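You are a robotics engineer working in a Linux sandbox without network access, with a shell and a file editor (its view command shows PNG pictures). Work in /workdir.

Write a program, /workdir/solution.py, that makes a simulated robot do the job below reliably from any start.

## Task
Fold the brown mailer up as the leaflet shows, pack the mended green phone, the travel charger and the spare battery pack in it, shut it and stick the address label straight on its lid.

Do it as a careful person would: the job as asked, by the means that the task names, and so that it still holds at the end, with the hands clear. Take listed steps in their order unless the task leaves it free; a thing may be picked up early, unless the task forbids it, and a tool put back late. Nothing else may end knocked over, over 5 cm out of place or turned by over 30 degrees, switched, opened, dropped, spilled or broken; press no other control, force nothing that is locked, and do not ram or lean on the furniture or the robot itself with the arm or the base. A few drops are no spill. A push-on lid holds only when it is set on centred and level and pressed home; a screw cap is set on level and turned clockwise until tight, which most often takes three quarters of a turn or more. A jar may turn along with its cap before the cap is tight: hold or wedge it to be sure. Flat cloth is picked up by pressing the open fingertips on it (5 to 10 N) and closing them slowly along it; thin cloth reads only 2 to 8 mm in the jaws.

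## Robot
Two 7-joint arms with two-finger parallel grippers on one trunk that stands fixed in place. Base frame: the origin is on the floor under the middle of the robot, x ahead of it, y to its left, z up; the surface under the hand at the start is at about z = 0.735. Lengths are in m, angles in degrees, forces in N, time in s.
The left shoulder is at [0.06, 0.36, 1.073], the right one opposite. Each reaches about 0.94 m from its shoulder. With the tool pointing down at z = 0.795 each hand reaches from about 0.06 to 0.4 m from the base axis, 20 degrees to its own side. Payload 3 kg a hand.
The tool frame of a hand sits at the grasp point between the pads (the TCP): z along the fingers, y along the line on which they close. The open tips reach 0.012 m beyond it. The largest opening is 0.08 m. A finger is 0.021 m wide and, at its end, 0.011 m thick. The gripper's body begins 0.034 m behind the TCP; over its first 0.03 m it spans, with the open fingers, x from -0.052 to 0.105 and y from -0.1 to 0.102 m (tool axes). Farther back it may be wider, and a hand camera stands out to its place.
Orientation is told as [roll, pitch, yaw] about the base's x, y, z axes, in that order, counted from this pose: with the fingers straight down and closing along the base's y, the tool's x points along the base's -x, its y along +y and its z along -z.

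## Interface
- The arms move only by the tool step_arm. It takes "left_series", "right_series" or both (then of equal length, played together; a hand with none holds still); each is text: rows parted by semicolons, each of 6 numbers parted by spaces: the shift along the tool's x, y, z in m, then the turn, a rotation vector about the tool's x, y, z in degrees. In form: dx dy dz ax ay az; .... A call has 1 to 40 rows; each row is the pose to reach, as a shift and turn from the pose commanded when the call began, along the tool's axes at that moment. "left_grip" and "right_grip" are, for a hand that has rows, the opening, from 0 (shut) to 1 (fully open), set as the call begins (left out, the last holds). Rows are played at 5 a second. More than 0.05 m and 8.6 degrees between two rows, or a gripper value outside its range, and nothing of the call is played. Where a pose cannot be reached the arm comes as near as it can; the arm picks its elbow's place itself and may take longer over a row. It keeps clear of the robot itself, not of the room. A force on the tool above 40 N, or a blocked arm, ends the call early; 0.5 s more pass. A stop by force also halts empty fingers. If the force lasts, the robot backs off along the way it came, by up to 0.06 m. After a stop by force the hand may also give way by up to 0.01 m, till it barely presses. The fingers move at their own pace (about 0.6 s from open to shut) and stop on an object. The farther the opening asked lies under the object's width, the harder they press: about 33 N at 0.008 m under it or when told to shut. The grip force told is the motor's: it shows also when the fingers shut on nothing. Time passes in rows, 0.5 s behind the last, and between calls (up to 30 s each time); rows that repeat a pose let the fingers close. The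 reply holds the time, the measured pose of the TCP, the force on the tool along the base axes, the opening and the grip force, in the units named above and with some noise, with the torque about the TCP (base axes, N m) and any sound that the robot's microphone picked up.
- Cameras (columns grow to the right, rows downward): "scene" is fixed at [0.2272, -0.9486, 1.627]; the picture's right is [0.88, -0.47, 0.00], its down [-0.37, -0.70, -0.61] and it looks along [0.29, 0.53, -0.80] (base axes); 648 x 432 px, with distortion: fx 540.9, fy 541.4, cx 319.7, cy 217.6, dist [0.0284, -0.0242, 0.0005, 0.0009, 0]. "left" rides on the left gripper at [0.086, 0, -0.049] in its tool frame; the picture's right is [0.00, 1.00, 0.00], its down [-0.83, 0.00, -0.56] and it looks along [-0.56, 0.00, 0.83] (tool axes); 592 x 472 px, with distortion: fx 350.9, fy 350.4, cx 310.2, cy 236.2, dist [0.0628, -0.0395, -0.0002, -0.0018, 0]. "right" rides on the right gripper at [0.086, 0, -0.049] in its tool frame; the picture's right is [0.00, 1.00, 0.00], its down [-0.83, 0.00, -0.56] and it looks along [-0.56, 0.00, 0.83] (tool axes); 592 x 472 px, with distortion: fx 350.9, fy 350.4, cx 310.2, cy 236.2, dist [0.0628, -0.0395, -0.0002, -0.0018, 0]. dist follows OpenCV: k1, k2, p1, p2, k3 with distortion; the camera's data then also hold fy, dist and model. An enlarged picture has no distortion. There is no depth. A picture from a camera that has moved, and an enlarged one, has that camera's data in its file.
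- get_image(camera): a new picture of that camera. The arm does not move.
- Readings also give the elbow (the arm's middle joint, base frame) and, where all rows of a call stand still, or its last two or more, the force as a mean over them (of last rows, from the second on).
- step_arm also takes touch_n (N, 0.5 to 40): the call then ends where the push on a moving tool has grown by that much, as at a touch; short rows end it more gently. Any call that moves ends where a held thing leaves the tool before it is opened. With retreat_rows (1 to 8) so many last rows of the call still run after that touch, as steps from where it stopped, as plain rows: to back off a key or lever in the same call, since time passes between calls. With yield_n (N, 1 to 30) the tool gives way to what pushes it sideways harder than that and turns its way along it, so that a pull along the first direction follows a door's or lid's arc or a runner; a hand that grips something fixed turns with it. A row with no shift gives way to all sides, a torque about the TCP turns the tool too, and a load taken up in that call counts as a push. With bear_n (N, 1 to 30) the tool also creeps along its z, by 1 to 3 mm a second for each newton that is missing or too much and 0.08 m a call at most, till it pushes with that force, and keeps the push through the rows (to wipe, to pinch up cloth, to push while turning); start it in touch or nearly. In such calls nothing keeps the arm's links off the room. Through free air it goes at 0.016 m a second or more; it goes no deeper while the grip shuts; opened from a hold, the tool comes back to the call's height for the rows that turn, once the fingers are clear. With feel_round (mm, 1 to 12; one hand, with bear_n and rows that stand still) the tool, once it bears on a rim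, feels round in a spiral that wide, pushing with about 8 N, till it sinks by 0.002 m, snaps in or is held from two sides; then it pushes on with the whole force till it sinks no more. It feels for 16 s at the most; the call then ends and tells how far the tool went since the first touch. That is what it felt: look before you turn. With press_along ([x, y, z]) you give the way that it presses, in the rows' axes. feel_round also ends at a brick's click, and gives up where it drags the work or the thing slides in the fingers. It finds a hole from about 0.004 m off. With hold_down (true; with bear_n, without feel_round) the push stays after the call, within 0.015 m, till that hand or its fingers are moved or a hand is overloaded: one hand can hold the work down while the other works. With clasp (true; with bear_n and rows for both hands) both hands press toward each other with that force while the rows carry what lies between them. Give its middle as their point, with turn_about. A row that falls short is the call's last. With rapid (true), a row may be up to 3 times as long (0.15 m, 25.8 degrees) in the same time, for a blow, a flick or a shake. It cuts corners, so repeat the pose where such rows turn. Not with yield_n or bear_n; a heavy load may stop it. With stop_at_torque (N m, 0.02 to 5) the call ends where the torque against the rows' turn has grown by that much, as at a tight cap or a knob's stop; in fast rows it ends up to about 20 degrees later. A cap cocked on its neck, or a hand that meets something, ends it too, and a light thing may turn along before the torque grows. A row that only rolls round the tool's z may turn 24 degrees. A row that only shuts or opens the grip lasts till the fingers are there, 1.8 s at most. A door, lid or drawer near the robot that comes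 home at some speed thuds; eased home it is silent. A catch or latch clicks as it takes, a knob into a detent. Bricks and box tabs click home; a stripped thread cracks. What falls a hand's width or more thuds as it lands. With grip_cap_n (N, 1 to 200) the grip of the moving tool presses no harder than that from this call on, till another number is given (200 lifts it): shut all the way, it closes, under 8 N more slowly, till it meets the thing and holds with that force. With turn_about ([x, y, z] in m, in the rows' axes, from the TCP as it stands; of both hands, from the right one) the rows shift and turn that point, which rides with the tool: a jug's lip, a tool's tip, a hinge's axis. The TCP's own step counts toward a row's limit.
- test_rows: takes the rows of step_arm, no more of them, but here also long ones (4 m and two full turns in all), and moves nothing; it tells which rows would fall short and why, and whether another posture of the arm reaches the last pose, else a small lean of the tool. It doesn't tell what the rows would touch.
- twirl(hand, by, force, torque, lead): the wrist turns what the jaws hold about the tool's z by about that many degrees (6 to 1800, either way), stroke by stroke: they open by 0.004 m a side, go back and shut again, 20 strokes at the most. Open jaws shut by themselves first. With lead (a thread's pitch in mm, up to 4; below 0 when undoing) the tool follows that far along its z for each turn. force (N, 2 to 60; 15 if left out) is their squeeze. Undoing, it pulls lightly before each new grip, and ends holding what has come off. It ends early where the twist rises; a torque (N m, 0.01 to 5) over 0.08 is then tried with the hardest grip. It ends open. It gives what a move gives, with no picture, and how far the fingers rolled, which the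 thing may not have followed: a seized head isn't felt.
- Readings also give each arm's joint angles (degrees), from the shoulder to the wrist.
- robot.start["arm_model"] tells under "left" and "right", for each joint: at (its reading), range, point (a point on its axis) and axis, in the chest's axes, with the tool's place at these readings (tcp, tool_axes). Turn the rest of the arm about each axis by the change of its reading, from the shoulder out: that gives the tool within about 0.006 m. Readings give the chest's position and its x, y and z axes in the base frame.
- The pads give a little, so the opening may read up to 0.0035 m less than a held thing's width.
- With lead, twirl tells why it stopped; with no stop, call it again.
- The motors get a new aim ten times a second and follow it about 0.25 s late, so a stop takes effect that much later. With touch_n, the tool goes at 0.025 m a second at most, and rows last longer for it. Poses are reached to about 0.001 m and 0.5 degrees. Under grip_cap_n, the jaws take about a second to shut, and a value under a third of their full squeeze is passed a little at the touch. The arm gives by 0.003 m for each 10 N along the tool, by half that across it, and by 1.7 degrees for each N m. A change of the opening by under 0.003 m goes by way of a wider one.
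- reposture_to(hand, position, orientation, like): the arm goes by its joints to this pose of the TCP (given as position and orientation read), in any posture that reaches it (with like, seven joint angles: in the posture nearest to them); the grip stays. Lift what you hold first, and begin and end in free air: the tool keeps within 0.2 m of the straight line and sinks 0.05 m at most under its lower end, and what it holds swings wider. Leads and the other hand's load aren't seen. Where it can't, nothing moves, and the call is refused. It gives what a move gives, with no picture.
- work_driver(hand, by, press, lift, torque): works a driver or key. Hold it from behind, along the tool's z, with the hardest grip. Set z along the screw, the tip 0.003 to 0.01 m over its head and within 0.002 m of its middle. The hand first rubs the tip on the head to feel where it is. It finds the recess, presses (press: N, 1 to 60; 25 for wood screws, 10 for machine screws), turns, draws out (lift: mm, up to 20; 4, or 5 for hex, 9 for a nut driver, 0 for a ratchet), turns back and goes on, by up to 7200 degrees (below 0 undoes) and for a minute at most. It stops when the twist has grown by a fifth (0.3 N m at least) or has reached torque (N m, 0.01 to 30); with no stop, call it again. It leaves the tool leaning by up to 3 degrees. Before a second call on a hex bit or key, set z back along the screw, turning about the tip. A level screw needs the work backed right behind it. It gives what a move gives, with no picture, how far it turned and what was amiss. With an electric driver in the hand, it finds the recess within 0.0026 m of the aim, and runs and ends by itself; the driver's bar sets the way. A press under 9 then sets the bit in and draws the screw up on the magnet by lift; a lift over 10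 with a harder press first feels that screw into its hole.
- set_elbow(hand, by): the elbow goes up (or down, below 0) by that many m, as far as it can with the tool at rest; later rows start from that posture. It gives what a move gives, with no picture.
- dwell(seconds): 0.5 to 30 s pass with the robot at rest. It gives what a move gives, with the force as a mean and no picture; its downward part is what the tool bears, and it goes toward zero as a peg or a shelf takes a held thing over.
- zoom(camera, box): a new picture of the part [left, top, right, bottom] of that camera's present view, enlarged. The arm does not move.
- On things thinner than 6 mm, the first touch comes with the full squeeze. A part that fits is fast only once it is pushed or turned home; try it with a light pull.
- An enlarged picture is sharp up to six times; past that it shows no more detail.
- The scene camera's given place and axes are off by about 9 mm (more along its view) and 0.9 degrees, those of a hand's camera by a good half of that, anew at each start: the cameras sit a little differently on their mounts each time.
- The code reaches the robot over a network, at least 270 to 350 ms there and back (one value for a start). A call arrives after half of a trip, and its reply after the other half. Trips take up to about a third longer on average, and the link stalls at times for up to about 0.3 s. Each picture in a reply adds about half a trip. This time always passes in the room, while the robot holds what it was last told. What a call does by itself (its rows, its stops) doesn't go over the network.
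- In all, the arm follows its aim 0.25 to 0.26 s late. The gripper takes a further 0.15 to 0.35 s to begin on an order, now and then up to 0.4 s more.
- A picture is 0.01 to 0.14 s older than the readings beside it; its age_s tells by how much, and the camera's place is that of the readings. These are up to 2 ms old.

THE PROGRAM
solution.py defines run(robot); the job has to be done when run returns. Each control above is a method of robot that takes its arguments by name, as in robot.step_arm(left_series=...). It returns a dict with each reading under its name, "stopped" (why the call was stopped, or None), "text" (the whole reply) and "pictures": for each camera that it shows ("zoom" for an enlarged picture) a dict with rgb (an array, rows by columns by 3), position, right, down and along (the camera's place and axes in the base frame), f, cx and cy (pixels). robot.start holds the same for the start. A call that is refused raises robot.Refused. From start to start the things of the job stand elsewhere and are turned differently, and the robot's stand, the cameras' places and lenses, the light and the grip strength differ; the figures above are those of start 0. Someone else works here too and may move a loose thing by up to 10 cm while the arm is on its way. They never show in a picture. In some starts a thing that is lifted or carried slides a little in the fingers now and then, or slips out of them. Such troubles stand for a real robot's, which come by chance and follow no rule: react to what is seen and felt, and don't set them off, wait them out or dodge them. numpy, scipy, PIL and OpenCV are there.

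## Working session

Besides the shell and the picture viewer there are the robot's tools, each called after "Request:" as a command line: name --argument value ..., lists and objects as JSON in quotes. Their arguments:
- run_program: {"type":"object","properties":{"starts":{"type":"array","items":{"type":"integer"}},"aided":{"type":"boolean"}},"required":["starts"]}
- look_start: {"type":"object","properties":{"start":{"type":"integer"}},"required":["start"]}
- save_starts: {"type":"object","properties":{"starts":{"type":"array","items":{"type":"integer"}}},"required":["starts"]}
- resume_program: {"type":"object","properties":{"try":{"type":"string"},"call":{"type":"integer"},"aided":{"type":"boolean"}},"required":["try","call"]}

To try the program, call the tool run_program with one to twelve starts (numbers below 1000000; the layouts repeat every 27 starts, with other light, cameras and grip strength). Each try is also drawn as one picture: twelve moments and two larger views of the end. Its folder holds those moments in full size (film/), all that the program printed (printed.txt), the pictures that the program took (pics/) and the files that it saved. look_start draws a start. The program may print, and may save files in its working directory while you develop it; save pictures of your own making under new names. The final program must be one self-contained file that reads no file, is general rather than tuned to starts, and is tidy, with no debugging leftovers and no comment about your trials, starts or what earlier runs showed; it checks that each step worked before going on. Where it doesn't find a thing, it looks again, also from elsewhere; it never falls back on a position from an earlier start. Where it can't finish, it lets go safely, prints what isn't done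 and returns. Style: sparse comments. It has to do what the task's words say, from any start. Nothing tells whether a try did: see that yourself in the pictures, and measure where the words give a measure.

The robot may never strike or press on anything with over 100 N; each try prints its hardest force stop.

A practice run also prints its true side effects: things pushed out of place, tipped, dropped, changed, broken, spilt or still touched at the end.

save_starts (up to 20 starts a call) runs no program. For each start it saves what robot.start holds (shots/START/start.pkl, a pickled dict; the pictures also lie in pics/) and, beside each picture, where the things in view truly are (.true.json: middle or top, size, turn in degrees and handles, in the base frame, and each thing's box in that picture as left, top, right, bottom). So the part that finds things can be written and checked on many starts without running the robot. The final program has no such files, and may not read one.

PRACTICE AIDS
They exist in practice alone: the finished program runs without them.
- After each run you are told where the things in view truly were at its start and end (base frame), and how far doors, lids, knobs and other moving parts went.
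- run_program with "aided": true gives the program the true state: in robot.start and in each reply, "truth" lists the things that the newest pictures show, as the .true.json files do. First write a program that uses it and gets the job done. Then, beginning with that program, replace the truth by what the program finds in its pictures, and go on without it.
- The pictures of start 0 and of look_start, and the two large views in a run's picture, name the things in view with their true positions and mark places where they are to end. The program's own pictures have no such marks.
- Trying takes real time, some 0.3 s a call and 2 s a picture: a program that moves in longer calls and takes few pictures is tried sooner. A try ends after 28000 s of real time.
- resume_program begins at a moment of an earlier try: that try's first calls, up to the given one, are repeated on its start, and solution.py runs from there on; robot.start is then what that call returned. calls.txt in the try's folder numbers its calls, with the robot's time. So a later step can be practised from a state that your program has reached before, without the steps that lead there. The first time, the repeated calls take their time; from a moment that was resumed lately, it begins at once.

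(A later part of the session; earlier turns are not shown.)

View /workdir/tmp/m.png

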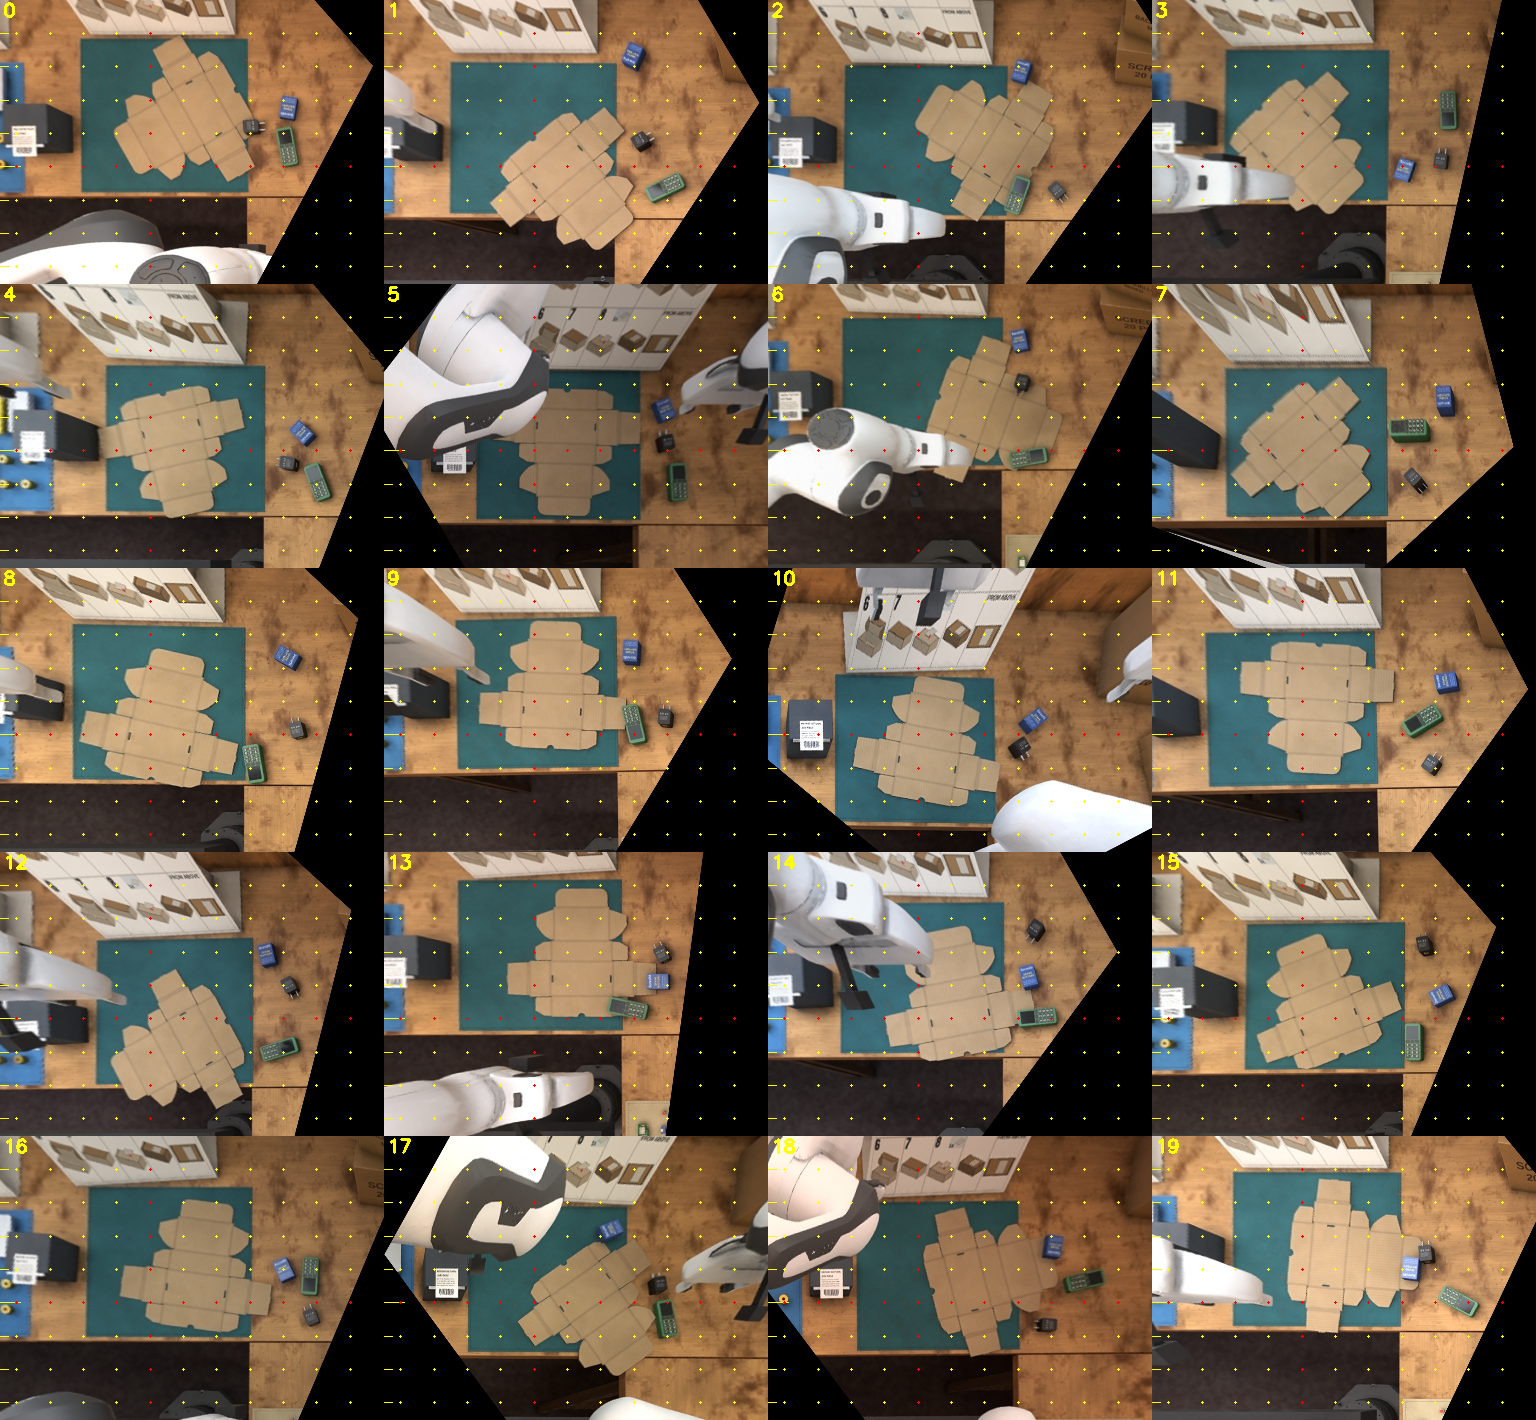

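```bash
cd /workdir; ls; ls dev tmp | head -150; wc -l dev/*.py; cat mk.sh l.sh l2.sh; cat dev/core.py
```

```text
__pycache__
dev
dry.py
l.sh
l2.sh
m.py
mk.sh
pics
runs
shots
solution.py
start0
tmp
dev:
arm.py
armdata.py
core.py
e1.py
e10.py
e11.py
e12.py
e13.py
e14.py
e15.py
e16.py
e17.py
e18.py
e19.py
e2.py
e20.py
e21.py
e22.py
e23.py
e24.py
e3.py
e4.py
e5.py
e6.py
e7.py
e8.py
e9.py
fold.py
kin.py
lib.py
model.py

tmp:
a.png
ear.py
ear2.py
ear3.py
ear4.py
ear5.py
leaf1.png
leaf2.png
lib.py
lib0.py
log.txt
m.png
o.txt
off.py
ortho.py
outl.png
outl.py
ov.py
rect.png
rect.py
scan.py
sheet.py
sheet0.png
sheet1.png
sheet2.png
sheet3.png
t0
t1.py
t2.py
t3.py
t4.py
t5.py
t6.py
t7.py
top.py
top.txt
   43 dev/arm.py
    1 dev/armdata.py
  165 dev/core.py
   33 dev/e1.py
   22 dev/e10.py
   33 dev/e11.py
   15 dev/e12.py
   30 dev/e13.py
   48 dev/e14.py
   20 dev/e15.py
   49 dev/e16.py
   28 dev/e17.py
   29 dev/e18.py
   50 dev/e19.py
   27 dev/e2.py
    6 dev/e20.py
   24 dev/e21.py
   27 dev/e22.py
   44 dev/e23.py
    7 dev/e24.py
   42 dev/e3.py
   15 dev/e4.py
   44 dev/e5.py
   40 dev/e6.py
   42 dev/e7.py
   33 dev/e8.py
   33 dev/e9.py
  316 dev/fold.py
   91 dev/kin.py
  108 dev/lib.py
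   43 dev/model.py
 1508 total
#!/bin/bash
# mk.sh eNN [dry-start] [FROM]
cd /workdir; (echo "FROM=${3:-0}"; cat dev/core.py dev/arm.py dev/armdata.py dev/model.py dev/fold.py dev/$1.py) > solution.py
if [ -n "$2" ]; then python3 dry.py $2 || echo 'def run(robot): pass' > solution.py; fi
#!/usr/bin/env python3
import sys,glob,re
d=sorted(glob.glob('/workdir/runs/*_*'))[-1]; print(d)
calls=[l.split() for l in open(d+'/calls.txt') if l[0].isdigit()]
for l in open(d+'/log.txt').read().split('\n'):
    m=re.search(r'at time ([0-9.]+)',l)
    if m: l+=' = call '+min(calls,key=lambda c:abs(float(c[1])-float(m.group(1))))[0]
    print(l[:220])
print(''.join(open(d+'/printed.txt').readlines()[-1:]))
#!/bin/bash
/workdir/l.sh | grep -v "   q " | sed -E 's/ (L|R)(BE|FE|OW|WT|IW)=[0-9-]+//g' | cut -c1-${1:-150} | grep -vE "^#.*err \[ *-?[012]\.[0-9]? +-?[012]\.[0-9]? +-?[012]\.[0-9]? ?\] 0.. F \[ ?-?[01]\.[0-9]? +-?[01]\.[0-9]? +-?[01]\.[0-9]? ?\] w [0-9.]+ g [0-9]+ $"
import numpy as np, cv2, time, pickle
from scipy.spatial.transform import Rotation as Rot
np.set_printoptions(precision=1,suppress=True,linewidth=200)
_log=None
def print(*a):
    global _log
    if _log is None: _log=open('log.txt','w')
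    _log.write(' '.join(str(x) for x in a)+'\n'); _log.flush()
def short(k): return ''.join(w[0] for w in k.replace('brown mailer ','').split()).upper()
R0=np.diag([-1.,1.,-1.])
X,Y,UP=np.eye(3)
HANDS=('left','right')
OTHER=dict(left='right',right='left')
class Trouble(Exception): pass
def sin(a): return np.sin(np.radians(a))
def cos(a): return np.cos(np.radians(a))
def norm(v): return float(np.linalg.norm(v))
def rpy2R(o): return Rot.from_euler('xyz',o,degrees=True).as_matrix()@R0
def R2rpy(R): return Rot.from_matrix(R@R0.T).as_euler('xyz',degrees=True)
def unit(v):
    v=np.array(v,float); return v/norm(v)
def rot(axis,deg): return Rot.from_rotvec(unit(axis)*deg,degrees=True).as_matrix()
def Rz(d): return rot(UP,d)
def rotvec(R): return Rot.from_matrix(R).as_rotvec(degrees=True)
def frame(z,x=None,y=None):
    z=unit(z)
    if x is not None:
        x=np.array(x,float); x=unit(x-z*(x@z)); return np.c_[x,np.cross(z,x),z]
    y=np.array(y,float); y=unit(y-z*(y@z)); return np.c_[np.cross(y,z),y,z]
def interp(a,b,step=40,ang=8):
    rv=rotvec(a[1].T@b[1])
    n=int(max(1,np.ceil(norm(b[0]-a[0])/step),np.ceil(norm(rv)/ang)))
    return [(a[0]+(b[0]-a[0])*k/n,a[1]@Rot.from_rotvec(rv*k/n,degrees=True).as_matrix()) for k in range(1,n+1)]
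class Bot:
    """All lengths in mm."""
    def __init__(s,robot):
        s.r=robot; s.last=robot.start; s.ref=(np.zeros(3),np.eye(3)); s.truth={}; s.sounds=''; s.stale=set()
        s.cmd={h:s.pose(h) for h in HANDS}
        s.chain={h:Chain((robot.start.get('arm_model') or ARM)[h],np.array(robot.start['chest position'])) for h in HANDS}
    def posture(s,h,path,other=None):
        """Joint angles at the first pose from which the arm follows the path with the most room."""
        ch=s.chain[h]; found=[]; now=s.joints(h)
        if other is None: other=s.chain[OTHER[h]].balls(s.joints(OTHER[h]))
        fine=[w for a,b in zip(path,path[1:]) for w in interp(a,b,60,15)]
        for q7 in (-45,-150,60):
            q0=np.array([42,12,0,110,0,58,q7] if h=='left' else [-10,10,0,120,0,50,q7],float)
            for w in interp(ch.fk(q0)[:2],path[0],80,25): q0,e=ch.ik(*w,q0,n=5,out=20)
            for out in (20,0,40):
                q=ch.ik(*path[0],ch.ik(*path[0],q0,n=15,out=out)[0])[0]
                if any(norm(q-f[1])<8 for f in found): continue
                score=99; r=q
                for w in [path[0]]+fine:
                    r,e=ch.ik(*w,r,n=10)
                    room=np.minimum(r-ch.lim[:,0],ch.lim[:,1]-r).min()
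                    score=min(score,min(room,20)-10*max(0,e-.5),gap(ch.balls(r),other)-35)
                found.append((score-.004*np.abs(q-now).sum(),q))
        return sorted(found,key=lambda f:-f[0])
    def fly(s,h,path):
        p,R=path[0]; found=[f for f in s.posture(h,path) if f[0]>-25]
        if not found: raise Trouble('out of reach')
        for score,q in found[:3]:
            try: s.last=s.r.reposture_to(hand=h,position=[float(v)/1000 for v in p],orientation=[float(v) for v in R2rpy(R)],like=[float(v) for v in q])
            except s.r.Refused as e: print('   refused',q,e); continue
            s.cmd[h]=(np.array(p,float),R); s.stale.discard(h); s.log(h,s.cmd[h]); print('   q %.0f'%score,q,s.joints(h))
            return
        s.go(h,p,R)
    def pose(s,h): return np.array(s.last[h+'_position'])*1000,rpy2R(s.last[h+'_orientation'])
    def force(s,h): return np.array(s.last.get(h+'_mean force',s.last[h+'_force']))
    def width(s,h): return s.last[h+'_gripper_width']*1000
    def joints(s,h): return np.array(s.last[h+'_joint angles'])
    def heard(s,what): return what in s.sounds
    def sync(s,h): s.cmd[h]=s.pose(h)
    def rows(s,h,poses):
        p0,Ra=s.cmd[h]
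        return ';'.join(' '.join('%.5f'%v for v in np.r_[Ra.T@(p-p0)/1000,rotvec(Ra.T@R)]) for p,R in poses)
    def log(s,h,goal):
        p,R=s.pose(h); c,M=s.ref
        ex=' | '.join(l for l in s.last['text'].split('\n') if not l.startswith(('time','left_','right_','chest','left joints','right joints','stops so','right joints','left joints')))
        print('#%d t=%.0f'%(s.r._n,s.last['time']),h[0],M.T@(p-c),'err',M.T@(p-goal[0]),'%.1f'%norm(rotvec(R.T@goal[1])),'F',M.T@s.force(h),'w %.1f'%s.width(h),'g %.0f'%gap(*[s.chain[k].balls(s.joints(k)) for k in HANDS]),
              ('touch'+' click'*('click' in ex)) if 'as much as was asked' in ex else ex[:200])
    def play(s,paths,grip={},soft=False,loose=False,**kw):
        for attempt in range(12*loose):
            (h,v),=paths.items(); s.play(paths,grip,True,**kw)
            if 'held thing left' not in(s.last['stopped'] or ''):
                if s.last['stopped'] and not soft: raise Trouble(s.last['stopped'])
                return s.last
            p=s.pose(h)[0]; i=int(np.argmin([norm(w[0]-p) for w in v]))
            paths={h:interp(s.cmd[h],v[i])+v[i+1:]}
            if grip.get(h) is None or abs(grip[h]-s.width(h))<3.5: grip={}
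        n=max(len(v) for v in paths.values())
        paths={h:v+[v[-1]]*(n-len(v)) for h,v in paths.items()}
        for i in range(0,n,40):
            a={h+'_series':s.rows(h,v[i:i+40]) for h,v in paths.items()}
            if i==0: a.update({h+'_grip':min(1,g/80) for h,g in grip.items() if g is not None})
            old=dict(s.cmd)
            s.last=s.r.step_arm(**a,**kw); s.sounds+=' '.join(l for l in s.last['text'].split('\n') if 'heard' in l)
            for h,v in paths.items():
                goal=s.cmd[h]=v[i:i+40][-1]; p=s.pose(h)[0]
                s.log(h,goal)
                if s.last['stopped']:
                    line=[old[h]]+v[i:i+40]
                    fine=[q for u,w in zip(line,line[1:]) for q in interp(u,w,.1,.2)]+[old[h]]
                    s.cmd[h]=min(fine,key=lambda q:norm(q[0]-p))
                    if 'as much as was asked' not in s.last['text']: s.sync(h); s.stale.add(h)
                elif h in s.stale and norm(s.force(h))<2 and norm(goal[0]-old[h][0])>30: s.sync(h); s.stale.discard(h)
                elif 'bear_n' in kw:
                    d=old[h][1]@np.array(kw.get('press_along',[0,0,1.]))
                    s.cmd[h]=(goal[0]+d*(d@(p-goal[0])),goal[1])
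            if 'out of reach' in s.last['text']:
                for h in paths: s.sync(h)
                print([s.joints(h) for h in HANDS])
                if not soft: raise Trouble('out of reach')
            if s.last['stopped']:
                if not soft and 'as much as was asked' not in s.last['text']: raise Trouble(s.last['stopped'])
                break
        return s.last
    def via(s,h,poses,grip=None,step=40,ang=8,hold=0,**kw):
        path=[];cur=s.cmd[h]
        for q in poses:
            q=(np.array(q[0],float),q[1]); path+=interp(cur,q,step,ang); cur=q
        return s.play({h:path+[path[-1]]*hold},{h:grip},**kw)
    def go(s,h,p,R=None,**kw): return s.via(h,[(p,s.cmd[h][1] if R is None else R)],**kw)
    def shift(s,h,d,**kw): return s.go(h,s.cmd[h][0]+d,**kw)
    def exact(s,h,p,R=None,tol=.6,n=2,**kw):
        R=s.cmd[h][1] if R is None else R
        s.go(h,p,R,hold=1,**kw)
        for i in range(n):
            if norm(s.pose(h)[0]-p)<tol: break
            s.sync(h); s.go(h,p,R,hold=1)
        s.sync(h)
    def touch(s,h,d,force=2,step=1):
        return bool(s.shift(h,d,touch_n=force,step=step,soft=True)['stopped'])
    def pic(s,cam,box=None,show=True):
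        r=s.r.get_image(camera=cam) if box is None else s.r.zoom(camera=cam,box=[float(v) for v in box])
        if 'truth' in r:
            s.truth={t['name']:t for t in r['truth']}
            if show: print('  pic #%d'%s.r._n,cam,' '.join('%s=%.0f'%(short(k),t['now']) for k,t in sorted(s.truth.items()) if 'now' in t),[(t['centre'],t['yaw'],t['tilt']) for k,t in s.truth.items() if k=='brown mailer'])
        return list(r['pictures'].values())[0]
def project(pic,P):
    R=np.array([pic['right'],pic['down'],pic['along']]);q=(np.array(P)-np.array(pic['position'])*1000)@R.T
    z=np.maximum(q[...,2],1);x=q[...,0]/z;y=q[...,1]/z
    if pic.get('dist') is not None:
        k1,k2,p1,p2,k3=pic['dist'];r2=np.minimum(x*x+y*y,1.6);g=1+k1*r2+k2*r2**2+k3*r2**3
        x,y=x*g+2*p1*x*y+p2*(r2+2*x*x),y*g+p1*(r2+2*y*y)+2*p2*x*y
    return np.stack([pic['f']*x+pic['cx'],pic.get('fy',pic['f'])*y+pic['cy']],-1)
def zoom_at(b,cam,ref,P,half):
    u,v=project(ref,P); H,W=ref['rgb'].shape[:2]; hh=half*H/W
    u=np.clip(u,half,W-half); v=np.clip(v,hh,H-hh)
    return b.pic(cam,[u-half,v-hh,u+half,v+hh])
def blank_pose(truth):
    piv={'back wall':(0,51.3),'front wall':(0,-51.3)}
    T={t['name']:t for t in truth}; m=T['brown mailer']
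    flat=all(abs(t.get('now',0))<2 for t in truth)
    if flat: piv.update({'lid':(0,112.2),'tuck flap':(0,212.2)})
    for n,g in(('left',-1),('right',1)):
        piv.update({n+' outer wall':(g*93.3,0)})
        if flat: piv.update({n+' back ear':(g*90,82.7),n+' front ear':(g*90,-82.7),n+' inner wall':(g*161.1,0),n+' wall top':(g*154.4,0),n+' lid wing':(g*82,160.7)})
    A=[(0,0)];B=[m['centre'][:2]]
    for k,v in piv.items():
        if 'brown mailer '+k in T: A.append(v);B.append(T['brown mailer '+k]['pivot'][:2])
    A=np.array(A);B=np.array(B)*1000
    a=(A-A.mean(0))@[1,1j];bb=(B-B.mean(0))@[1,1j]
    yaw=np.degrees(np.angle((bb*a.conj()).sum())) if len(A)>3 else m['yaw']
    M=Rz(yaw); c=B.mean(0)-M[:2,:2]@A.mean(0)
    return np.r_[c,738.5],M
```

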